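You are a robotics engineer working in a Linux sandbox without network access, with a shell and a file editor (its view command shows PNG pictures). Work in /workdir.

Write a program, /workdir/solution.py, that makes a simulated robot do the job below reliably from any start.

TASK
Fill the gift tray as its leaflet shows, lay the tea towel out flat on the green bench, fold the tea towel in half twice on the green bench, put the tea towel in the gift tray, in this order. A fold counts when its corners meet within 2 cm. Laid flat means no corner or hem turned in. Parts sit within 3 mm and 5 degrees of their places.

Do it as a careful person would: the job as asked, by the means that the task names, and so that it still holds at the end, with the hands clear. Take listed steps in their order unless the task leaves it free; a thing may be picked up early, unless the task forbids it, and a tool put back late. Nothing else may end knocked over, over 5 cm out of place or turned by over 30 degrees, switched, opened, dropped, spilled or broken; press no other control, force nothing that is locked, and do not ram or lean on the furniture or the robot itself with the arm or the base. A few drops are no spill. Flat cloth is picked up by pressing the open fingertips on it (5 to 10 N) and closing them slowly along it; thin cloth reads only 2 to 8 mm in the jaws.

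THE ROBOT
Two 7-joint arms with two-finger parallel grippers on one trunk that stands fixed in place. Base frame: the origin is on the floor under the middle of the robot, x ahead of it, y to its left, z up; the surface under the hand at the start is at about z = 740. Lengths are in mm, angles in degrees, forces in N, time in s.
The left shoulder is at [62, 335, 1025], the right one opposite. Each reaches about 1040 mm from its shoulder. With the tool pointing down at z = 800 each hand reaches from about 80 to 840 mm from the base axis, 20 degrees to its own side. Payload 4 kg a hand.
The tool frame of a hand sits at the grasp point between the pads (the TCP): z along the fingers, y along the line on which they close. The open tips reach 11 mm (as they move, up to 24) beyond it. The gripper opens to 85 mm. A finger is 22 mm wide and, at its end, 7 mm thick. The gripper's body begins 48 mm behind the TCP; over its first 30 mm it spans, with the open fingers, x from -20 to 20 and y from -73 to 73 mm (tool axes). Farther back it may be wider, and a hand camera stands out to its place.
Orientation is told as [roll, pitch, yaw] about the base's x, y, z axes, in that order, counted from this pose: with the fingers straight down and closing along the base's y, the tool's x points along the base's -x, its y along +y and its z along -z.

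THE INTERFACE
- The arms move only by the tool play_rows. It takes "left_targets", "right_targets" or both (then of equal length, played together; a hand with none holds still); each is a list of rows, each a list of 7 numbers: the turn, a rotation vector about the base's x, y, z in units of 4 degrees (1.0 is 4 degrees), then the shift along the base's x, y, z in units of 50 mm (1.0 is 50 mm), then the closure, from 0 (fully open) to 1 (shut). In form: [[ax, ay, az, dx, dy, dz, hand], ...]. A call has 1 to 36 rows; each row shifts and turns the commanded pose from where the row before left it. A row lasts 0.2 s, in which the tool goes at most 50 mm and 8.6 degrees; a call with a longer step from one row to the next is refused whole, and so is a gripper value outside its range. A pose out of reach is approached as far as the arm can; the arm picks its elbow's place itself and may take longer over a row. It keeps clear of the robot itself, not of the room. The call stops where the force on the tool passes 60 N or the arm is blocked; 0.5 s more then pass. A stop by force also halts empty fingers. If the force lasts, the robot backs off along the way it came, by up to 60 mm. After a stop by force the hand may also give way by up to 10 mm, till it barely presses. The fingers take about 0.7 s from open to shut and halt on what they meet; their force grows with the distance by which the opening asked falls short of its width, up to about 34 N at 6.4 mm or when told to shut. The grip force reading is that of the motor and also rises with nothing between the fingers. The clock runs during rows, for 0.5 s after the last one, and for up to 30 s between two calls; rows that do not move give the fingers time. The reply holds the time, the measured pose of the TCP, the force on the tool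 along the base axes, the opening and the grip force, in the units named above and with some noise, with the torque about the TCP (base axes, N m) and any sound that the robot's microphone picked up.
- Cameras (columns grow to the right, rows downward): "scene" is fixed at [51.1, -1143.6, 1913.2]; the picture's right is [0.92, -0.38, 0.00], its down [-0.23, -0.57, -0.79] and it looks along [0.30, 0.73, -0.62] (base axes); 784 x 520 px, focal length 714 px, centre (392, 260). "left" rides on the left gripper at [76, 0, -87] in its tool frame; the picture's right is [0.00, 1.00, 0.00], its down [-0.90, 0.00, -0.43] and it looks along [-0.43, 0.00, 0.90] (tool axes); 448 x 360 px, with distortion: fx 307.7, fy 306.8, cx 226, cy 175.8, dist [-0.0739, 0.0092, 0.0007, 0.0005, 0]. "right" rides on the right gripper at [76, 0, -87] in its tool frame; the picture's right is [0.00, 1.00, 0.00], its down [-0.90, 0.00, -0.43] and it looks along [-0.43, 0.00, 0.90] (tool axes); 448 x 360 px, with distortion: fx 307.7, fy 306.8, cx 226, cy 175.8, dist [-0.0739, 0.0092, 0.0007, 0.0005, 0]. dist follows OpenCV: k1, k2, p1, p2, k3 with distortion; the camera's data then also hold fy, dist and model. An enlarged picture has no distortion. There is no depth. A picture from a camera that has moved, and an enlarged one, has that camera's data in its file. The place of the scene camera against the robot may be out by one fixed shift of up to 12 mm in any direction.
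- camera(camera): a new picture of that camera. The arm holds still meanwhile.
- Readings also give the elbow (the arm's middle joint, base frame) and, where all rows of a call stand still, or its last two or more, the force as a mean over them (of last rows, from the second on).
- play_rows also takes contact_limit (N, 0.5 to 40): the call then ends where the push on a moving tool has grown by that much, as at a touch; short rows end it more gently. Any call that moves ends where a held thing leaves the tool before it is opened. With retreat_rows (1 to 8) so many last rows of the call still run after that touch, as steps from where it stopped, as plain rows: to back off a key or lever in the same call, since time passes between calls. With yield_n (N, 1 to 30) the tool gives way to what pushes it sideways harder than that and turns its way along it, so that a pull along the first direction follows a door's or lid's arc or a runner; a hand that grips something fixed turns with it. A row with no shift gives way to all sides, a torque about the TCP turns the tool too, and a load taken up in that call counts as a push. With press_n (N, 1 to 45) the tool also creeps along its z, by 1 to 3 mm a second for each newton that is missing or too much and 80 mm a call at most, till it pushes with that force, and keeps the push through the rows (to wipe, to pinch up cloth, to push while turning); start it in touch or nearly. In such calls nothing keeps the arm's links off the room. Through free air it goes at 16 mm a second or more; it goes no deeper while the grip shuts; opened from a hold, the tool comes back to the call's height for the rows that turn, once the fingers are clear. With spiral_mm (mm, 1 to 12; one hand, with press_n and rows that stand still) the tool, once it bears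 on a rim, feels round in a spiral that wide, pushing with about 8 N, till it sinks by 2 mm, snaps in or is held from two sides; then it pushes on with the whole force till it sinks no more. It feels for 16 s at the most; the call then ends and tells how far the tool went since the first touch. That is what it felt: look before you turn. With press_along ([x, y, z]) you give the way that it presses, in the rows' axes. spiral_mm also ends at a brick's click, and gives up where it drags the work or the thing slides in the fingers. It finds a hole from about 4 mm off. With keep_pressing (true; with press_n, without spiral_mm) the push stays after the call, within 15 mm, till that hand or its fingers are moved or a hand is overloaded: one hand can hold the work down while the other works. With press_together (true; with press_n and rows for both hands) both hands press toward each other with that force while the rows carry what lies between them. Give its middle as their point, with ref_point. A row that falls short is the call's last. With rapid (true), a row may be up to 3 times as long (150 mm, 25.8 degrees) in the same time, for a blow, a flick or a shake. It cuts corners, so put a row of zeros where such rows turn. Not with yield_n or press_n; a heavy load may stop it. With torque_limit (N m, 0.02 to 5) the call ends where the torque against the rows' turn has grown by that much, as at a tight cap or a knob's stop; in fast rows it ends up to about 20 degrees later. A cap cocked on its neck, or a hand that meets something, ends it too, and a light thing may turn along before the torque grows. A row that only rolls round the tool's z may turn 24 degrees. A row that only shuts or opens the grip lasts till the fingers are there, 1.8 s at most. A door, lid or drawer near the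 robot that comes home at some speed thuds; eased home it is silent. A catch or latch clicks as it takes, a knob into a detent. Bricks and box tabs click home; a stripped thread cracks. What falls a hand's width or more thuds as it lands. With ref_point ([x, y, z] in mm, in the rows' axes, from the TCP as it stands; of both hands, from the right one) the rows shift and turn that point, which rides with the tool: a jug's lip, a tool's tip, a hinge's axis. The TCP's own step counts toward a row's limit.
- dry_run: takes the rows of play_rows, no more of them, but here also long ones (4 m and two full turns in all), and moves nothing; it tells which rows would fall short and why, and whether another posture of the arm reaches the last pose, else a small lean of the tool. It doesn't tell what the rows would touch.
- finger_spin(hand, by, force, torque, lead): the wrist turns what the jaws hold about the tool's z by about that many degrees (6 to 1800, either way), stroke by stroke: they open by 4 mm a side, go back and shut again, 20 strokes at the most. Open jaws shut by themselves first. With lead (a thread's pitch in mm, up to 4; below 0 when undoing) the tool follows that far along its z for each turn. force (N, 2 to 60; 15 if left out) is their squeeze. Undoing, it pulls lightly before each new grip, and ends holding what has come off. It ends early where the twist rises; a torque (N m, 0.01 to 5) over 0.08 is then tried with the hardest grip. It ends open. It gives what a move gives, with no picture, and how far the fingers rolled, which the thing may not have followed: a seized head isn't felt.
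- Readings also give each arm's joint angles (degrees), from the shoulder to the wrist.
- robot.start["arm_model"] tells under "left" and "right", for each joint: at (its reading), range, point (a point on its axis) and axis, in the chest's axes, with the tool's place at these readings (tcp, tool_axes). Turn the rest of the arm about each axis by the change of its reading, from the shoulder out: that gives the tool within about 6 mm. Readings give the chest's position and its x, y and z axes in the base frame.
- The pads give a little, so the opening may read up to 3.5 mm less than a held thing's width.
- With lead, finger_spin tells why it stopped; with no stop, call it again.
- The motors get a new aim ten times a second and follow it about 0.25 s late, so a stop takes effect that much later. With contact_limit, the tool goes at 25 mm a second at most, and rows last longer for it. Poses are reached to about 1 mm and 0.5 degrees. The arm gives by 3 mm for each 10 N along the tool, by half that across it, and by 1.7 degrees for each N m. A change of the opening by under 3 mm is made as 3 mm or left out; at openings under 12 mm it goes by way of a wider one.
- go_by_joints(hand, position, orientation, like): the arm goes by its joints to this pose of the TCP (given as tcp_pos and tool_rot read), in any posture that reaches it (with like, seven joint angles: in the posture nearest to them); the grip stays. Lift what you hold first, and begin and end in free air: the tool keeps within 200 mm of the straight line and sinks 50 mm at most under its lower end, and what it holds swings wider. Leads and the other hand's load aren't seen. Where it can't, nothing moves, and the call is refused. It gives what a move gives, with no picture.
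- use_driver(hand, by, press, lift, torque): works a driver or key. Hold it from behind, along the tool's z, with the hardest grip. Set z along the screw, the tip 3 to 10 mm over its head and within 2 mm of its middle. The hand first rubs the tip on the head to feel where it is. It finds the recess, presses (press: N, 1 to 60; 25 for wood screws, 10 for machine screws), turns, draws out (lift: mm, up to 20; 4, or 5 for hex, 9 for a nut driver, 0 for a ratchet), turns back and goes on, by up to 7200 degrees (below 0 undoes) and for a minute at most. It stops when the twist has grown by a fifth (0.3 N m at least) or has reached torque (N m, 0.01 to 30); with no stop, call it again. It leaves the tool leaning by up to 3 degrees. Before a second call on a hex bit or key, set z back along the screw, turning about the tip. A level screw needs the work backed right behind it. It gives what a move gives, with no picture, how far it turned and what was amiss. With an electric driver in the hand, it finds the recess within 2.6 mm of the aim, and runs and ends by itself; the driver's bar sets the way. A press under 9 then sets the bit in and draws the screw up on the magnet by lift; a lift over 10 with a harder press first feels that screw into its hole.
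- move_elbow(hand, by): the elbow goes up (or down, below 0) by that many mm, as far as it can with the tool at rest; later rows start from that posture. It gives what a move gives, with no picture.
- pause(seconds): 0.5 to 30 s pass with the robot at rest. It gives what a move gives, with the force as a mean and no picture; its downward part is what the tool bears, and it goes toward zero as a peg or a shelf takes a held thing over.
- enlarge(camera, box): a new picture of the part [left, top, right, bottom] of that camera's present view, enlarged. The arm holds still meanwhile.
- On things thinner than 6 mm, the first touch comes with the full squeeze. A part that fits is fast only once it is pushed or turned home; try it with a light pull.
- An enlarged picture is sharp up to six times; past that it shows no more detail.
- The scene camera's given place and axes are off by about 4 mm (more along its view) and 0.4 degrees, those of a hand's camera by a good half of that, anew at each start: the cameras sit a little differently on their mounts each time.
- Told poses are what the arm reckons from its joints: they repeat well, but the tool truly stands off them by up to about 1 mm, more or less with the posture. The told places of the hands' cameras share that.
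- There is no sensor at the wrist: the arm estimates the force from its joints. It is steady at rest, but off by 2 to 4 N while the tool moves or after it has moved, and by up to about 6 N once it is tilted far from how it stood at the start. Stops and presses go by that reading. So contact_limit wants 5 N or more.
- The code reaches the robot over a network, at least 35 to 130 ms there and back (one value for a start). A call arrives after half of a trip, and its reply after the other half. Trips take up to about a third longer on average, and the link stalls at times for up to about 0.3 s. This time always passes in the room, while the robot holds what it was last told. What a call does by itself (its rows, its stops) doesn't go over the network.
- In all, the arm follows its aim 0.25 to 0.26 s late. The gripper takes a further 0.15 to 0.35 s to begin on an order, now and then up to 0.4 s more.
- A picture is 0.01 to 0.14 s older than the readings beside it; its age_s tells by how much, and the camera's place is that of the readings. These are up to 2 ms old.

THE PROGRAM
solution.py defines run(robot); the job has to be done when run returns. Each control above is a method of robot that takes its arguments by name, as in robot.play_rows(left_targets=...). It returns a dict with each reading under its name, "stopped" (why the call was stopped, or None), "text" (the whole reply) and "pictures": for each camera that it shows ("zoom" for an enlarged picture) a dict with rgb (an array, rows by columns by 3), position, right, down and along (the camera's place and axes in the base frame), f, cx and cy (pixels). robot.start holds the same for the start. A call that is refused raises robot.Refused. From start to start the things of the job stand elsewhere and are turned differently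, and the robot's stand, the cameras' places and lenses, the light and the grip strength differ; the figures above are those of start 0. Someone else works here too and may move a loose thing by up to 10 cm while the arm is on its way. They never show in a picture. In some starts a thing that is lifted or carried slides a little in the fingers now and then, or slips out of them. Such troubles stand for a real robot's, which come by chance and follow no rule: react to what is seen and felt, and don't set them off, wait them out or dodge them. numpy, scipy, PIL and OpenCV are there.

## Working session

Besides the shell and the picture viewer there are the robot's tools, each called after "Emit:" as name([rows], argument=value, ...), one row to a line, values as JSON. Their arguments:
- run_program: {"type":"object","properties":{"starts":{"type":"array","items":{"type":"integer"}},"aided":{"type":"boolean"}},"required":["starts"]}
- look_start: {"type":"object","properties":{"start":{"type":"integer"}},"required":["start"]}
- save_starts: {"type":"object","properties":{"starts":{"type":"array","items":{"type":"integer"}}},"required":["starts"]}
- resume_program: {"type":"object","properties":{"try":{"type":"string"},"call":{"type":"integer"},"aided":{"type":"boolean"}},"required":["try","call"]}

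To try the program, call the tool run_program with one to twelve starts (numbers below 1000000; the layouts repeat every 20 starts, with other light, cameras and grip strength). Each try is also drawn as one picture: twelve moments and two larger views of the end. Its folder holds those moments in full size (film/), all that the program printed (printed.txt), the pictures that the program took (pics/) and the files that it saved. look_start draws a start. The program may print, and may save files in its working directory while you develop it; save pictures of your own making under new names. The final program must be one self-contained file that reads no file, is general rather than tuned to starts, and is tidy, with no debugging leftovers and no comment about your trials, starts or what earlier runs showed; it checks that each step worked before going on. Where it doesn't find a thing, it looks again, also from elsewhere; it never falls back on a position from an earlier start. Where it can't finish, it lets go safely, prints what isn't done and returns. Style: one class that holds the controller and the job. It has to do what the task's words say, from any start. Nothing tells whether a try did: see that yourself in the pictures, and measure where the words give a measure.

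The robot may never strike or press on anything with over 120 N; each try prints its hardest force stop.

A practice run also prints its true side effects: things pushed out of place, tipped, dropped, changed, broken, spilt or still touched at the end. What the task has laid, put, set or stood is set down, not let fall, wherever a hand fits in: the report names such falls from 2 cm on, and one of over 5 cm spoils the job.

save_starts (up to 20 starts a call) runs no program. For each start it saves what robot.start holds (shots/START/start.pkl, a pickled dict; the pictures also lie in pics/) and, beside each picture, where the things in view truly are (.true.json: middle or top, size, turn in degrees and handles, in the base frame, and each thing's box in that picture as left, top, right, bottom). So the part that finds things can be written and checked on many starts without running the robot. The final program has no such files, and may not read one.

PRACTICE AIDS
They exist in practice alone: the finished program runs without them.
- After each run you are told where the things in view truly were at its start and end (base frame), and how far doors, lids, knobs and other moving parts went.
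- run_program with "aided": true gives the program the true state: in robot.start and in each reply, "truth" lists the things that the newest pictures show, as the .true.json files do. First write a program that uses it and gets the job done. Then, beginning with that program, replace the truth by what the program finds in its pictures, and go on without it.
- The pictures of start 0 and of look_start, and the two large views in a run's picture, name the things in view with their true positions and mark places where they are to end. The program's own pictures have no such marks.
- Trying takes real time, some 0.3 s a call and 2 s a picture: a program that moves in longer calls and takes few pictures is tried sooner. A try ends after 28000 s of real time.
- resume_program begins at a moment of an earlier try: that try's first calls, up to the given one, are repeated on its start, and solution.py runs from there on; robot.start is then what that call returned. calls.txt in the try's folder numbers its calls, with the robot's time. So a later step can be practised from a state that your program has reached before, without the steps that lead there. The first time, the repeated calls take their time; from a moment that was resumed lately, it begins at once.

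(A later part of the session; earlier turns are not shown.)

```bash
cd /workdir; wc -l dev/*.py; cat dev/70_cloth.py
```

```text
    75 dev/10_head.py
   172 dev/20_arms.py
   289 dev/30_see.py
    90 dev/40_room.py
   234 dev/50_fill.py
   135 dev/60_towel.py
   442 dev/70_cloth.py
    53 dev/base0.py
   131 dev/dbg.py
   294 dev/dbg_old.py
  1915 total

    # ------------------------------------------------------------------ handling cloth

    def corner_grip(self, corner, outward, inset=INSET, width=64.0):
        """A grip across a corner, with a finger on the bench on either side of it."""
        return Grip(corner, self.unit(outward), inset, self.leftward(self.unit(outward)), width)

    def tip_grip(self, shape, tip):
        return self.corner_grip(tip, tip - self.grid[shape.mask & (np.linalg.norm(self.grid - tip, axis=-1) < 45.0)].mean(axis=0))

    def hem_grips(self, first, second, inward, inset=INSET, depth=30.0, roll=2.5):
        """Grips at the left and the right end of a hem, which gather it into a pleat between the fingers."""
        along = self.unit(first - second)
        return {hand: Grip(end, side * along, inset, inward, depth + 10.0, depth, roll) for (hand, side), end in zip(SIDE.items(), (first, second))}

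    @staticmethod
    def grip_point(grip, spare=None):
        """Where the hand comes down for a grip; with the length that slips from a hem grip, the point that is held."""
        depth = grip.depth and grip.depth - (grip.width / 2 if spare is None else spare)
        return grip.corner - grip.inset * grip.outward + depth * grip.across

    def room_at(self, hand, tip, attitude, opening):
        """The room around a hand with its fingertips at this point; none if it is out of reach."""
        position, attitude = self.pose(tip, attitude, opening)
        return self.clearance(self.obstacles(tip, towel=False), position, attitude, opening) * self.reaches(hand, position, attitude)

    def grip_attitude(self, hand, grip, turn=0.0):
        """The attitude for a grip that leaves room for the hand and for a later turn, or None."""
        tip, options = self.at(self.grip_point(grip), BENCH + 6.0), [(-np.inf, None)]
        for side, tilt in itertools.product((1.0, -1.0), (0.0, 12.0, -12.0, 24.0, -24.0)):
            yaw = self.heading(grip.across) - 90.0 * side
            attitude = np.array([yaw, tilt, grip.roll * side])
            room = self.room_at(hand, tip, attitude, grip.width)
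            if room > 1.0 and tip[0] > self.front + 10.0 and abs(self.free_yaw(hand, tip, yaw) + turn) < 160.0:
                options.append((min(room, 8.0) - 0.3 * abs(tilt) - 3.0 * grip.camera * self.direction(yaw) @ grip.outward, attitude))
        return max(options, key=lambda option: option[0])[1]

    def pinch(self, grips, turn=0.0, reach=35.0):
        """Looks at each place from close by, presses the open fingertips down there and shuts them slowly."""
        attitudes = {hand: self.grip_attitude(hand, grip, turn) for hand, grip in grips.items()}
        if any(attitude is None for attitude in attitudes.values()):
            raise Failed("the towel lies out of reach")

        def poses(height):
            return {hand: self.pose(self.at(self.grip_point(grip), height), attitudes[hand], grip.width) for hand, grip in grips.items()}

        self.closure.update(dict.fromkeys(grips, 0.0))
        self.move({hand: (self.at(pose[0], max(self.position(hand)[2] - 150.0, 900.0)), pose[1]) for hand, pose in poses(850.0).items()})
        if "left" in grips:
            self.raise_elbow(-30.0)
        self.move(poses(850.0), still=2)
        grips = {hand: self.find_corner(hand, grip, reach) for hand, grip in grips.items()}
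        if min(self.room_at(hand, self.at(self.grip_point(grip), BENCH + 6.0), attitudes[hand], grip.width) for hand, grip in grips.items()) <= 0.0:
            raise Failed("there is no room for the fingers")
        self.closure.update({hand: 1.0 - grip.width / FULL_OPENING for hand, grip in grips.items()})
        self.move(poses(BENCH + 35.0), step=25.0, still=1)
        self.move(poses(BENCH + 5.0), step=12.0)
        for _ in range(4):
            if self.gather(grips):
                break
        self.debug_held('pinched', grips)  #DBG
        self.check_hold(grips)

    def gather(self, grips):
        """Shuts the fingers while they press on the bench. False if a fold that gave way cut this short."""
        self.play({hand: [] for hand in grips}, still=4, **PRESS)
        rows = {}
        for hand, grip in grips.items():
            start = min(self.opening(hand), grip.width)
            widths = np.r_[np.linspace(start, min(start, 8.0), 8)[1:], np.zeros(3)]
            creeps = -np.diff(widths, prepend=start) * (0.4 if grip.depth > 40 else 0.25 if grip.depth else 0.0)
            rows[hand] = [[0.0, 0.0, 0.0, *(creep * grip.across / 50.0), 0.0, 1.0 - width / FULL_OPENING] for creep, width in zip(creeps, widths)]
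            self.closure[hand] = 1.0
        if self.play_rows(rows, **PRESS)["stopped"]:
            return False
        for _ in range(3):
            loose = [hand for hand in grips if self.state[hand + "_gripper_force"] < 9.0 and self.opening(hand) > 3.5]
            if loose:
                before = [(self.opening(h), self.state[h + "_gripper_force"]) for h in loose]  #DBG
                self.play_rows({hand: [[0.0] * 6 + [1.0 - (self.opening(hand) + 4.0) / FULL_OPENING]] + [[0.0] * 6 + [1.0]] * 4 for hand in loose})
                self.note('R again', before, [(self.opening(h), self.state[h + "_gripper_force"]) for h in loose])  #DBG
        return True

    def holds_cloth(self, hand):
        return self.closure[hand] == 1.0 and 0.5 < self.opening(hand) < 25.0 and self.state[hand + "_gripper_force"] > 1.5

    def check_hold(self, hands):
        if not all(self.holds_cloth(hand) for hand in hands):
            raise Failed("the towel is not in the fingers")

    def carry(self, goals, **options):
        """Moves the fingertips of hands that hold cloth to (point, attitude) goals."""
        poses = {hand: self.pose(np.asarray(tip, float), self.attitude(hand) if attitude is None else attitude) for hand, (tip, attitude) in goals.items()}
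        for _ in range(4):
            stopped = self.move(poses, **options)["stopped"]
            self.check_hold(goals)
            if not stopped:
                return
        raise Failed("the arm is held up")

    def bar(self):
        """The line between the fingertips of the two hands: its middle, the way that it faces and its length."""
        line = (self.tip("left") - self.tip("right"))[:2]
        return (self.tip("left") + self.tip("right"))[:2] / 2, self.heading(line) - 90.0, np.linalg.norm(line)

    def sweep(self, middle, height, facing=None, span=None, lean=0.0, step=20.0, **options):
        """Moves the two hands as if they held the ends of a bar; they lean the way that it faces."""
        for _ in range(4):
            here, faces, length = self.bar()
            turn = 0.0 if facing is None else self.wrap(facing - faces)
            starts = {hand: np.array([*here, self.tip(hand)[2], 0.0, length, *self.upright(hand)[1]]) for hand in HANDS}
            goal = np.array([*middle, height, turn, span or length, *(lean * self.direction(faces + turn))])
            change = np.max([np.abs(goal - start) for start in starts.values()], axis=0)
            count = int(np.ceil(max((np.linalg.norm(change[:3]) + change[4] / 2) / step, (change[3] + np.linalg.norm(change[5:])) / 5.0, 1.0)))
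            paths = {hand: [self.pose(row[:3] + self.at(side * row[4] / 2 * self.direction(faces + row[3] + 90.0), 0.0),
                                      self.leaning(self.upright(hand)[0] + row[3], row[5:]))
                            for row in np.linspace(starts[hand], goal, count + 1)[1:]] for hand, side in SIDE.items()}
            stopped = self.play(paths, **options)["stopped"]
            self.check_hold(HANDS)
            if not stopped or "contact_limit" in options:
                return
        raise Failed("the arms are held up")

    def hang_over_edge(self, span, drop, y):
        """Lifts the towel, pulls the held points apart and lets its end down in front of the bench."""
        middle, _, length = self.bar()
        self.sweep(middle + 0.25 * (self.spot - middle), 900.0, span=min(length, span) - 6.0, step=25.0)
        self.sweep((390.0, y), BENCH + drop + 40.0, 0.0, step=28.0)
        self.sweep((390.0, y), BENCH + drop + 40.0, 0.0, span, step=5.0, contact_limit=6)
        self.debug_held(f'stretched {self.bar()[2]:.0f}', [])  #DBG
        self.sweep((self.front - 40.0, y), BENCH + drop + 30.0, 0.0, lean=25.0, step=25.0, still=2)
        self.sweep((self.front - 40.0, y), BENCH + drop - 40.0, 0.0, lean=25.0)

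    def lay_out(self, span, drop, near, y, lean):
        """Draws the hanging towel up over the bench's edge and lays it down, so that it begins at x = near."""
        self.hang_over_edge(span, drop, y)
        self.sweep((self.front + 0.4 * drop, y), BENCH + 0.45 * drop, lean=20.0)
        self.sweep((near + drop - 35.0, y), BENCH + 28.0, lean=lean)
        self.sweep((near + drop, y), BENCH + 8.0, lean=lean, step=12.0, still=1)

    def let_go(self, hands, way, width, steps):
        """Opens and draws the fingers off; a step is (how far onward, how far up, the share of the lean that is left)."""
        self.closure.update(dict.fromkeys(hands, 1.0 - width / FULL_OPENING))
        self.play({hand: [self.pose(self.tip(hand) + self.at(on * way, up), self.leaning(self.upright(hand)[0], share * self.upright(hand)[1]))
                          for on, up, share in steps] for hand in hands})

    def stroke_off(self, hands, way, onward=45.0):
        """Lets go of a hem and strokes it over, so that it falls onward."""
        self.let_go(hands, way, 14.0, [(0, 1, 1.0), (0, 2, 1.0), (0, 3, 1.0), (0, 4, 1.0)])
        self.let_go(hands, way, 20.0, [(part * onward, up, share) for part, up, share in (
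            (0.15, 3, 0.95), (0.3, 7, 0.85), (0.55, 13, 0.75), (0.8, 23, 0.65), (1.0, 40, 0.5), (1.0, 65, 0.35))])

    def lift_off(self, hands):
        """Lets go of corners where they lie."""
        self.let_go(hands, AHEAD, 38.0, [(0, up, 1.0) for up in (0, 1, 2, 3, 12, 30, 65)])

    def spread_fingers(self, ways, reach, **options):
        """Opens each hand with its hind finger at rest, so that the other one goes this far its way."""
        widths = np.linspace(min(self.opening(hand) for hand in ways), reach, 9)
        rises = np.diff(self.tip_length(widths), prepend=self.tip_length(widths[0]))
        closures = 1.0 - np.r_[widths[1:], reach] / FULL_OPENING
        self.closure.update(dict.fromkeys(ways, closures[-1]))
        self.play_rows({hand: [[0.0, 0.0, 0.0, *(more / 100.0 * way), rise / 50.0, closure]
                               for more, rise, closure in zip(np.diff(widths, prepend=widths[0]), rises, closures)] for hand, way in ways.items()}, **options)

    def lift(self, hands, by):
        goals = {hand: (self.position(hand) + by * UP, None) for hand in hands}
        if self.move(goals, step=25.0)["stopped"]:
            self.move(goals)

    def iron(self, strokes, floor, reach=70.0):
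        """Pins the cloth with one finger and strokes it flat with the other; a stroke is the point where it ends and its way."""
        starts = {hand: (end - (reach + 4.0) * way, self.heading(way) + 90.0) for hand, (end, way) in strokes.items()}
        starts = {hand: (point, min(yaw, yaw + 180.0, key=lambda to: abs(self.yaw_change(hand, self.at(point, floor), to))))
                  for hand, (point, yaw) in starts.items()}
        self.closure.update(dict.fromkeys(strokes, 1.0))
        for height, step in ((55.0, 45.0), (5.0, 17.0)):
            self.move({hand: self.pose(self.at(point, floor + height), (yaw, 0.0, 0.0)) for hand, (point, yaw) in starts.items()}, step=step)
        self.play({hand: [] for hand in strokes}, still=3, **PRESS)
        self.spread_fingers({hand: way for hand, (_, way) in strokes.items()}, reach, **PRESS)
        self.lift(strokes, 60.0)
        self.debug_held('ironed', strokes)  #DBG

    def set_down(self, hands, point):
        """Draws held cloth down to a point of the bench and lets go."""
        by = self.at(point, BENCH + 25.0) - np.mean([self.tip(hand) for hand in hands], axis=0)
        self.move({hand: (self.position(hand) + by, None) for hand in hands}, step=30.0)
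        self.lift_off(hands)

    def free_hands(self):
        """Sets cloth that is still held down on the free part of the bench and lifts the hands."""
        hands = [hand for hand in HANDS if self.holds_cloth(hand)]
        middle = np.mean([self.tip(hand) for hand in hands or HANDS], axis=0)
        if hands and middle[2] > BENCH + 45.0:
            if len(hands) == 1:
                self.park(self.other(hands[0]))
            by = self.at(self.spot - (50.0, 0.0) - middle[:2], 0.0)
            self.move({hand: (self.position(hand) + by, None) for hand in hands}, step=30.0)
            self.set_down(hands, self.spot + (110.0, 0.0))
        elif hands:
            self.lift_off(hands)
        self.rise(900.0)

    def park(self, hand):
        """Takes a hand out of the other's way."""
        self.go(hand, self.at(self.position(hand), max(self.position(hand)[2], 900.0)))
        self.go(hand, (420.0, 290.0, 1100.0) if hand == "left" else (380.0, -620.0, 1100.0), (-90.0 * SIDE[hand], 0.0, 0.0))

    # ------------------------------------------------------------------ the towel's steps

    def pack_towel(self):
        """Looks at the towel and does the step that its shape calls for, till it lies folded in the tray."""
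        self.plan_bench()
        folds, refolds = -1, 0
        for _ in range(45):
            try:
                shape = self.view_towel()
                if folds < 0 and self.steps[-1:] == ["hem"] and self.is_folded(shape, 0, 18.0):
                    self.smooth_towel(shape)
                    continue
                reached = next((count for count in (folds + 1, folds) if 0 <= count <= 2 and self.is_folded(shape, count)), -1)
                refolds = refolds + 1 if reached == folds else 0
                folds = reached if refolds < 4 else -1
                self.done[1:] = JOBS[1:1 + (folds > -1) + (folds > 1)]
                self.note('R STATE', self.n, round(self.state['t']), 'folds', folds, self.steps[-3:])  #DBG
                if (self.fold_first, self.fold_second, self.put_in_tray, self.spread_out)[folds](shape):
                    return
            except (Failed, self.robot.Refused) as trouble:
                print("trying again:", trouble)
                self.note('R TROUBLE', self.n, trouble)  #DBG
                self.steps.append("trouble")
                self.free_hands()
        raise Failed("the towel could not be managed")

    def spread_out(self, shape):
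        """One step toward a flat towel: lays it out by a long hem if one shows, else by two opposite corners."""
        troubles = self.steps[-6:].count("trouble")
        hems = self.find_hems(shape) if "diagonal" in self.steps[-14:] and troubles < 3 else []
        grips = [self.hem_grips(*hem) for hem in hems]
        grips = [pair for pair in grips if all(self.grip_attitude(hand, grip) is not None for hand, grip in pair.items())]
        if grips:
            self.note('R way', 0, 'near' if grips[0]['left'].across[0] > 0 else 'far')  #DBG
            self.steps.append("hem")
            self.pinch(grips[troubles // 2 % len(grips)], reach=65.0)
            self.lay_out(LENGTH - 2 * INSET, WIDTH - INSET, self.spot[0] - WIDTH / 2, self.spot[1], 26.0)
            self.stroke_off(HANDS, AHEAD)
        else:
            self.steps.append("diagonal")
            self.take_diagonal(shape)
            self.lay_out(np.hypot(LENGTH, WIDTH) - 2 * INSET - 15.0, WIDTH - 65.0, self.spot[0] - WIDTH / 2 + 10.0, np.mean(self.zone), 0.0)
            self.lift_off(HANDS)

    def take_diagonal(self, shape):
        """Passes the towel from hand to hand by its trailing corner till the two hold opposite corners."""
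        tips = self.best_tips(shape, self.grid[shape.mask].mean(axis=0))
        grips = [(hand, self.tip_grip(shape, tip)) for tip in tips for hand in HANDS[::-1]]
        usable = [(hand, grip) for hand, grip in grips if self.grip_attitude(hand, grip) is not None]
        if not usable:
            raise Failed("the towel lies out of reach")
        hand, grip = usable[self.steps[-6:].count("trouble") % len(usable)]
        self.park(self.other(hand))
        for enough in (DIAGONAL_TRAIL, DIAGONAL_TRAIL, DIAGONAL_TRAIL, 240.0, 240.0):
            self.pinch({hand: grip}, reach=55.0)
            self.carry({hand: (self.at(self.tip(hand), 900.0), None)}, step=35.0)
            holder, hand, grip = hand, self.other(hand), self.trail(hand)
            self.note('R tail at', round(np.linalg.norm(grip.corner - self.tip(holder)[:2])))  #DBG
            if np.linalg.norm(grip.corner - self.tip(holder)[:2]) > enough:
                self.pinch({hand: grip}, reach=55.0)
                self.carry({hand: (self.tip(hand) + (0.0, 25.0 * SIDE[holder], 130.0), None)}, step=30.0)
                return
            self.set_down([holder], self.tip(holder)[:2] + (100.0, -60.0 * SIDE[holder]))
            self.park(holder)
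        raise Failed("no two opposite corners were found")

    def trail(self, hand):
        """Lets the towel hang from one hand and drags its lowest corner along the bench. Gives the grip for that corner."""
        side, other = SIDE[hand], self.other(hand)
        start, end = (self.zone[0] + 85.0, self.zone[1] - 25.0) if hand == "left" else (self.zone[1] - 85.0, self.zone[0] + 15.0)
        start, end = np.array([self.spot[0] - 20.0, start]), np.array([self.spot[0] - 10.0, end])
        reach, yaw = SHOULDER[hand][:2] - start, -90.0 * side
        lean = np.clip(0.15 * (np.linalg.norm(reach) - 480.0), 12.0, 50.0)
        self.carry({hand: (self.at(self.spot, 1200.0), self.leaning(yaw, 25.0 * self.unit(reach)))}, step=40.0)
        self.carry({hand: (self.at(start, 1255.0), self.leaning(yaw, lean * self.unit(reach)))}, step=30.0, still=3)
        self.carry({hand: (self.at(end, 1000.0), (yaw, 0.0, 0.0))}, step=26.0)
        self.closure[other] = 0.0
        self.go(other, (450.0, end[1] - 400.0 * side, 1080.0), (-yaw, 8.0, 0.0), still=2)
        shape = self.shape_of([self.picture(other)])
        tips = [tip for tip in self.best_tips(shape, end) if (end[1] - tip[1]) * side > 60.0] if shape else []
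        grips = [grip for grip in (self.tip_grip(shape, tip) for tip in tips) if self.grip_attitude(other, grip) is not None]
        if not grips:
            raise Failed("the towel's end does not lie on the bench")
        return grips[0]

    def smooth_towel(self, shape):
        """Strokes the two corners flat by which the towel was laid out."""
        self.steps.append("smooth")
        self.note('R STATE', self.n, round(self.state['t']), 'folds', 's', self.steps[-3:])  #DBG
        _, b, c, _ = self.squared(shape)
        self.iron({hand: (corner - 6.0 * way, way) for hand, corner, way in (
            ("left", b, self.unit(shape.ahead + 1.5 * shape.left)), ("right", c, self.unit(shape.ahead - 1.5 * shape.left)))}, BENCH + LAYER)

    def fold_first(self, shape):
        """Hangs the towel from its left hem, lays the lower half out away from the robot and the upper half back on it."""
        self.steps.append("fold")
        a, b, _, _ = self.squared(shape)
        self.pinch(self.side_grips(b, a, -1.0, 1), 115.0 - self.heading(b - a))
        span, half = self.bar()[2], LENGTH / 2 - 14.0
        near, y = max(self.spot[0] - 75.0, self.front + 110.0), min(self.zone[1] - WIDTH / 2 - 65.0, -30.0)
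        self.hang_over_edge(span, LENGTH / 2 + half, y)
        self.sweep((self.front + 0.25 * LENGTH, y), BENCH + half + 0.15 * LENGTH, lean=12.0)
        self.sweep((near + 0.6 * LENGTH, y), BENCH + half + 12.0)
        self.sweep((near + LENGTH / 2 - 0.15 * half, y), BENCH + 0.9 * half)
        self.sweep((near + LENGTH / 2 - 0.5 * half, y), BENCH + 0.6 * half, still=2)
        corners = self.meet(np.array([near, y + WIDTH / 2]), np.array([near, y - WIDTH / 2]), 1, 0.0)
        way = -self.direction(self.bar()[1])
        self.spread_fingers(dict.fromkeys(HANDS, way), 40.0)
        self.lift(HANDS, 60.0)
        self.debug_held('free', HANDS)  #DBG
        ways = {hand: self.unit(way - 0.8 * side * self.leftward(way)) for hand, side in SIDE.items()}
        self.iron({hand: (corner - 8.0 * ways[hand], ways[hand]) for hand, corner in zip(HANDS, corners)}, BENCH + 2 * LAYER)

    def fold_second(self, shape):
        """Takes both layers of the right side and turns them over on to the left side."""
        self.steps.append("fold")
        a, b, c, d = self.squared(shape)
        self.pinch(self.side_grips(c, d, 1.0, 2))
        start = self.bar()[0]
        way = a + b - 2 * start
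        way *= 0.5 - 24.0 / np.linalg.norm(way / 2)
        for part, height, lean in ((0.08, 0.2, 0.0), (0.25, 0.38, -5.0), (0.5, 0.46, -13.0), (0.68, 0.4, -13.0)):
            self.sweep(start + part * way, BENCH + 8.0 + height * np.linalg.norm(way), lean=lean, step=14.0)
        self.settle(*HANDS)
        self.meet(b, a, 2, -26.0)
        way = -self.direction(self.bar()[1])
        ends = {hand: self.tip(hand)[:2] + 45.0 * way for hand in HANDS}
        self.let_go(HANDS, way, 16.0, [(0, 1, 1.0), (0, 2, 1.0), (0, 2, 1.0), (0, 2, 1.0)])
        self.debug_held('opened', [])  #DBG
        self.let_go(HANDS, way, 22.0, [(6, 4, 0.9), (13, 9, 0.8), (20, 16, 0.65), (27, 26, 0.5), (30, 45, 0.3), (20, 60, 0.1)])
        self.debug_held('free', HANDS)  #DBG
        self.iron({hand: (end, way) for hand, end in ends.items()}, BENCH + 4 * LAYER, 80.0)

    def side_grips(self, first, second, side, layers):
        """Grips for the ends of a side, with the cloth to the left (1) or the right (-1) of the way from the second to the first."""
        grips = self.hem_grips(first, second, side * self.leftward(self.unit(first - second)), 14.0, 10.0 + 20.0 * layers, 2.0 + 0.5 * layers)
        return {**grips, "left": grips["left"]._replace(inset=6.0 + 8.0 * layers)}

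    def meet(self, first, second, layers, lean):
        """Brings the held side down on the side that lies on the bench, whose corners are sought anew on the way. Gives these."""
        span, floor = self.bar()[2], BENCH + 4 * layers * LAYER - 1.0
        for reach, inside, height in ((70.0, 35.0, 45.0), (25.0, 0.0, 0.0)):
            if height or layers == 1:
                first, second = (self.find_corner(hand, mate, reach).corner for hand, mate in self.side_grips(first, second, -1.0, layers).items())
            left, right = (self.grip_point(mate, 10.0 if layers == 1 else -3.0) for mate in self.side_grips(first, second, -1.0, layers).values())
            facing = self.heading(left - right) - 90.0
            self.sweep((left + right) / 2 + inside / layers * self.direction(facing), floor + height, facing,
                       min(np.linalg.norm(left - right), span), lean, 11.0, still=2)
        self.debug_held(f'down mates {first.round()} {second.round()}', HANDS)  #DBG
        return first, second

    def put_in_tray(self, shape):
        """Takes the packet by all four layers of its near side, and lays it down in the free room like a card."""
        self.steps.append("tray")
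        a, _, _, d = corners = self.squared(shape)
        inward = -self.leftward(self.unit(a - d))
        grip = Grip(a, self.unit(a - d), 45.0, inward, 82.0, 72.0, 4.0, -1.0)
        self.park("right")
        self.pinch({"left": grip})
        start, yaw, length = self.tip("left")[:2], self.upright("left")[0], LENGTH / 2 - grip.depth + 2.0

        def swing(foot, way, floor, stops):
            for angle, lean in stops:
                out, up = (length - 4.0) * self.direction(angle)
                self.carry({"left": (self.at(foot - out * way, floor + up), self.leaning(yaw, lean * way))}, step=18.0)

        def unhand(foot, way, floor):
            self.carry({"left": (self.at(foot - length * way, floor + 8.0), self.leaning(yaw, 0.0 * way))}, step=12.0, still=1)
            self.play({"left": []}, still=3, **PRESS)
            self.debug_held('down', ['left'])  #DBG
            self.spread_fingers({"left": -way}, FULL_OPENING, **PRESS)
            self.lift(["left"], 60.0)
            self.debug_held('free', ['left'])  #DBG

        foot = start + length * inward
        for on, up in ((5.0, 35.0), (25.0, 48.0)):
            self.carry({"left": (self.at(start + on * inward, BENCH + up), (yaw, 0.0, 0.0))}, step=15.0)
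        if self.cloth_at("left", start + 30.0 * grip.outward - 15.0 * inward):
            unhand(foot, inward, BENCH)
            raise Failed("a layer of the towel stayed behind")
        swing(foot, inward, BENCH + 4.0, ((50.0, 10.0),))
        self.carry({"left": (self.at(foot - 30.0 * inward, BENCH + length + 115.0), self.leaning(yaw, 15.0 * inward))}, step=22.0, still=2)
        self.debug_held('packet', ['left'])  #DBG
        self.raise_elbow()
        along = self.direction(self.tray[2] + 90.0)
        along *= np.sign(along[0])
        aside = (self.grip_point(grip) - corners.mean(axis=0)) @ grip.outward
        foot = self.tray_point(COMPARTMENT[0]) + aside * self.leftward(along) + (LENGTH / 4 + 12.0) * along
        yaw += self.heading(along) - self.heading(inward)
        self.carry({"left": (self.at(foot - 15.0 * along, BENCH + length + 115.0), self.leaning(yaw, 10.0 * along))}, step=25.0)
        self.raise_elbow()
        self.carry({"left": (self.at(foot - 15.0 * along, BENCH + length + 25.0), None)}, step=20.0, still=3)
        swing(foot, along, BENCH + TRAY_FLOOR + 3.0, ((76.0, 10.0), (58.0, 10.0), (35.0, 8.0), (15.0, 4.0)))
        unhand(foot, along, BENCH + TRAY_FLOOR)
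        return self.lies_in_tray()

    def cloth_at(self, hand, point):
        """Whether a hand's camera sees cloth on the bench around a point."""
        self.settle(hand)
        picture = self.picture(hand)
        tints, seen = self.from_above([picture], BENCH + 3.0, point + np.stack(np.mgrid[-14:15, -14:15], -1))
        self.debug_corner(picture, point, None); self.note('R behind', self.is_red(tints).sum(), seen.sum(), self.true_line())  #DBG
        return self.is_red(tints).sum() > 70

    def lies_in_tray(self):
        """Whether the packet lies in the tray's free room and is as large as it should be."""
        middle = self.tray_point(COMPARTMENT[0])
        self.closure["left"] = 0.0
        self.go("left", self.at(middle + (0.0, -10.0), 1000.0), (90.0, 0.0, 0.0), still=2)
        shape = self.shape_of([self.picture("left")], BENCH + 10.0)
        if shape is None:
            return False
        inside = (np.abs(self.in_tray_frame(self.grid[shape.mask]) - COMPARTMENT[0]) < np.array(COMPARTMENT[1]) / 2 + 12.0).all(axis=1)
        area = shape.mask.sum() * CELL ** 2 / (LENGTH * WIDTH / 4)
        self.note('R in tray', round(inside.mean(), 3), round(area, 2), (self.in_tray_frame(shape.corners) - COMPARTMENT[0]).round().tolist())  #DBG
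        return inside.mean() > 0.9 and 0.75 < area < 1.25

    # ------------------------------------------------------------------ the job

    def run(self):
        try:
            self.fill_tray()
            self.done.append(JOBS[0])
            self.pack_towel()
            self.done = list(JOBS)
        except (Failed, self.robot.Refused) as trouble:
            print("stopped:", trouble)
        try:
            self.free_hands()
            self.rise(1000.0)
        except self.robot.Refused as trouble:
            print("the hands could not be cleared:", trouble)
        undone = [job for job in JOBS if job not in self.done]
        print("not done: " + "; ".join(undone) if undone else "all done")
```

```bash
cd /workdir; cat dev/60_towel.py
```

```text
    # ------------------------------------------------------------------ seeing the towel

    def plan_bench(self):
        """Finds the free stretch of the bench and the place on it where the towel is folded."""
        x, y = self.grid[:, 0, 0], self.grid[0, :, 1]
        free = self.largest((self.heights[(x > self.front) & (x < 580)] == BENCH).all(axis=0) & (y > -470) & (y < 240))
        self.zone = y[free].min(), y[free].max()
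        if self.zone[1] - self.zone[0] < LENGTH + 50.0:
            raise Failed("there is no room for the towel on the bench")
        middle = np.clip(-135.0, self.zone[0] + LENGTH / 2 + 50.0, self.zone[1] - LENGTH / 2 - 60.0)
        self.back = x[np.argmax((self.heights[:, np.abs(y - middle) < LENGTH / 2 + 10.0] > BENCH).any(axis=1) & (x > 580) | (x > 700))]
        self.spot = np.array([max(min(self.back - 200.0, 455.0), self.front + 25.0 + WIDTH / 2), middle])
        self.note('R zone', np.array(self.zone), self.spot, self.back)  #DBG

    def view_towel(self):
        """Looks down on the towel with both hands, and over the whole bench if it is not wholly in view."""
        self.rise(900.0)
        self.closure = dict.fromkeys(HANDS, 0.0)
        pictures = []
        for x, apart in ((450.0, 190.0), (370.0, 260.0)):
            self.move({hand: ((x, self.spot[1] + 70.0 * (self.steps[-1:] == ["fold"]) + apart * side, 1120.0), (-90.0 * side, 8.0, 0.0)) for hand, side in SIDE.items()}, still=2)
            pictures += [self.picture(hand) for hand in HANDS]
            shape = self.shape_of(pictures, whole=True)
            if shape is not None:
                return shape
        shape = self.shape_of(pictures + self.survey())
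        if shape is None:
            raise Failed("the tea towel was not found")
        return shape

    def shape_of(self, pictures, height=BENCH + 3.0, whole=False):
        tints, seen = self.from_above(pictures, height)
        mask = ndimage.binary_fill_holes(self.towel_mask(tints, seen))
        self.debug_shape(pictures, tints, seen, mask)  #DBG
        if not mask.any() or whole and (ndimage.binary_dilation(mask) & ~seen).sum() > 10:
            return None
        mask = self.largest(ndimage.binary_erosion(mask, self.disc(CELL)) | self.is_red(tints) & mask)
        points = self.grid[mask & ~ndimage.binary_erosion(mask)]
        box = cv2.boxPoints(cv2.minAreaRect(points.astype(np.float32)))
        left = max((self.unit(side) for side in box - np.roll(box, 1, axis=0)), key=lambda way: way[1])
        ahead = -self.leftward(left)
        corners = np.array([self.extreme(points, way) for way in (left - ahead, left + ahead, ahead - left, -left - ahead)])
        slopes = np.stack(np.gradient(cv2.GaussianBlur(tints[..., 0], (0, 0), 0.7)), -1)
        return Shape(mask, points, slopes * ndimage.binary_erosion(mask, self.disc(6))[..., None], corners, left, ahead)

    def extreme(self, points, way):
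        """Where the points reach farthest in a direction."""
        way = self.unit(way)
        reach = points @ way
        point = points[reach > reach.max() - 2.0].mean(axis=0)
        return point + (reach.max() - point @ way) * way

    def squared(self, shape):
        """The corners in which straight lines along the outline's sides meet; a curled tip does not shift them."""
        corners = shape.corners.copy()
        for ends in ([0, 1], [1, 2], [2, 3], [3, 0]):
            first, second = shape.corners[ends]
            side = second - first
            normal = self.leftward(self.unit(side))
            along, off = (shape.points - first) @ side / (side @ side), (shape.points - first) @ normal
            keep = (np.abs(along - 0.5) < 0.4) & (np.abs(off) < 25.0)
            if keep.sum() > 10:
                corners[ends] += np.outer(np.polyval(np.polyfit(along[keep], off[keep], 1), [0.0, 1.0]), normal)
        return corners

    def stripes_along(self, shape, region, way):
        """The share of the pattern in a region that runs in this direction."""
        slopes = shape.stripes[region]
        return ((slopes @ self.leftward(way)) ** 2).sum() / ((slopes ** 2).sum() + 1e-3)

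    def corner_angle(self, shape, point, radius=24.0):
        return 360.0 * shape.mask[np.linalg.norm(self.grid - point, axis=-1) < radius].mean()

    def is_folded(self, shape, folds, slack=0.0):
        """Whether the towel lies as a clean rectangle of the size that it has after so many folds.

        A turned hem makes the outline smaller, a layer that lies off the others makes it larger.
        """
        least, most, blunt = OUTLINES[folds]
        a, b, c, d = shape.corners
        if np.abs(np.linalg.norm([[a - d, b - a], [b - c, c - d]], axis=-1) - least).max() > 70.0:
            return False
        a, b, c, d = corners = self.squared(shape)
        sides = np.linalg.norm([[a - d, b - a], [b - c, c - d]], axis=-1)
        gaps = np.linalg.norm(corners - shape.corners, axis=1)
        filled = shape.mask.sum() * CELL ** 2 / cv2.contourArea(corners.astype(np.float32))
        way = shape.ahead if folds else shape.left
        stripes = [self.stripes_along(shape, np.linalg.norm(self.grid - corner, axis=-1) < 75.0, way) for corner in corners]
        self.note('R folded?', folds, sides.ravel().round(), 'gaps', gaps.round(), round(filled, 3), np.array(stripes).round(2).tolist())  #DBG
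        return bool((sides > np.array(least) - slack).all() and (sides < most).all() and gaps.max() < blunt + slack and 0.96 < filled < 1.05 and min(stripes) > 0.8)

    def tips_of(self, shape):
        hull = cv2.convexHull(shape.points.astype(np.float32))
        return cv2.approxPolyDP(hull, 7.0, True)[:, 0].astype(float)

    def best_tips(self, shape, point):
        """The outline's tips, those first that are far from a point and as sharp as a corner."""
        return sorted(self.tips_of(shape), key=lambda tip: 1.5 * max(self.corner_angle(shape, tip) - 100.0, 0.0) - np.linalg.norm(tip - point))

    def find_hems(self, shape):
        """The long hems that lie uppermost, the best first: each as its left and right end and the way into the cloth."""
        tips, middle, options = self.tips_of(shape), self.grid[shape.mask].mean(axis=0), []
        for first, second in itertools.permutations(tips, 2):
            length, along = np.linalg.norm(first - second), self.unit(first - second)
            if along[1] > 0.3 and LENGTH - 90 < length < LENGTH + 20:
                inward = self.leftward(along) * np.sign(self.leftward(along) @ (middle - first))
                depth, way = (self.grid - second) @ inward, (self.grid - second) @ along
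                band = (depth > 10) & (depth < 70) & (way > 30) & (way < length - 30)
                covered, striped = shape.mask[band].mean(), self.stripes_along(shape, band, along)
                clear_end = max(self.stripes_along(shape, band & part, along) for part in (way < 130, way > length - 130))
                blunt = sum(max(self.corner_angle(shape, end) - 100.0, 0.0) for end in (first, second))
                self.note('hem?', first, second, round(length), round(covered, 2), round(striped, 2), round(clear_end, 2), round(blunt), round(depth[shape.mask].max()))  #DBG
                if covered > 0.7 and (striped > 0.7 or clear_end > 0.85 and blunt < 30.0) and depth[shape.mask].max() > 0.65 * WIDTH:
                    merit = striped - abs(length - LENGTH) / 150 - blunt / 200 + 0.25 * inward[0]
                    options.append((merit, (first, second, inward)))
        return [hem for _, hem in sorted(options, key=lambda option: -option[0])]

    def find_corner(self, hand, grip, reach):
        """The grip with its corner seen anew from close by; on a hem, in line with the edge where the fingers meet it."""
        picture = self.picture(hand)
        grid = grip.corner + np.stack(np.mgrid[-150:151, -150:151], -1)
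        tints, seen = self.from_above([picture], BENCH + 3.0, grid)
        mask = self.towel_mask(tints, seen, 1.0, 200.0)
        points = grid[ndimage.binary_erosion(mask) | self.is_red(tints) & mask] - grip.corner
        close = points[np.linalg.norm(points, axis=1) < reach + 20.0]
        shift = self.extreme(close, grip.outward) if len(close) else np.full(2, 999.0)
        if grip.depth and len(close):
            end = (close @ grip.outward)[close @ grip.across < (close @ grip.across).min() + 32.0].max()
            depths = points[np.abs(points @ grip.outward - end + grip.inset + 4.0) < 12.0] @ grip.across
            shift = end * grip.outward + depths[depths > -reach - 20.0].min(initial=999.0) * grip.across
        self.debug_corner(picture, grip.corner, grip.corner + shift if len(close) else None)  #DBG
        if np.linalg.norm(shift) > reach:
            raise Failed("the towel was moved")
        return grip._replace(corner=grip.corner + shift)
```

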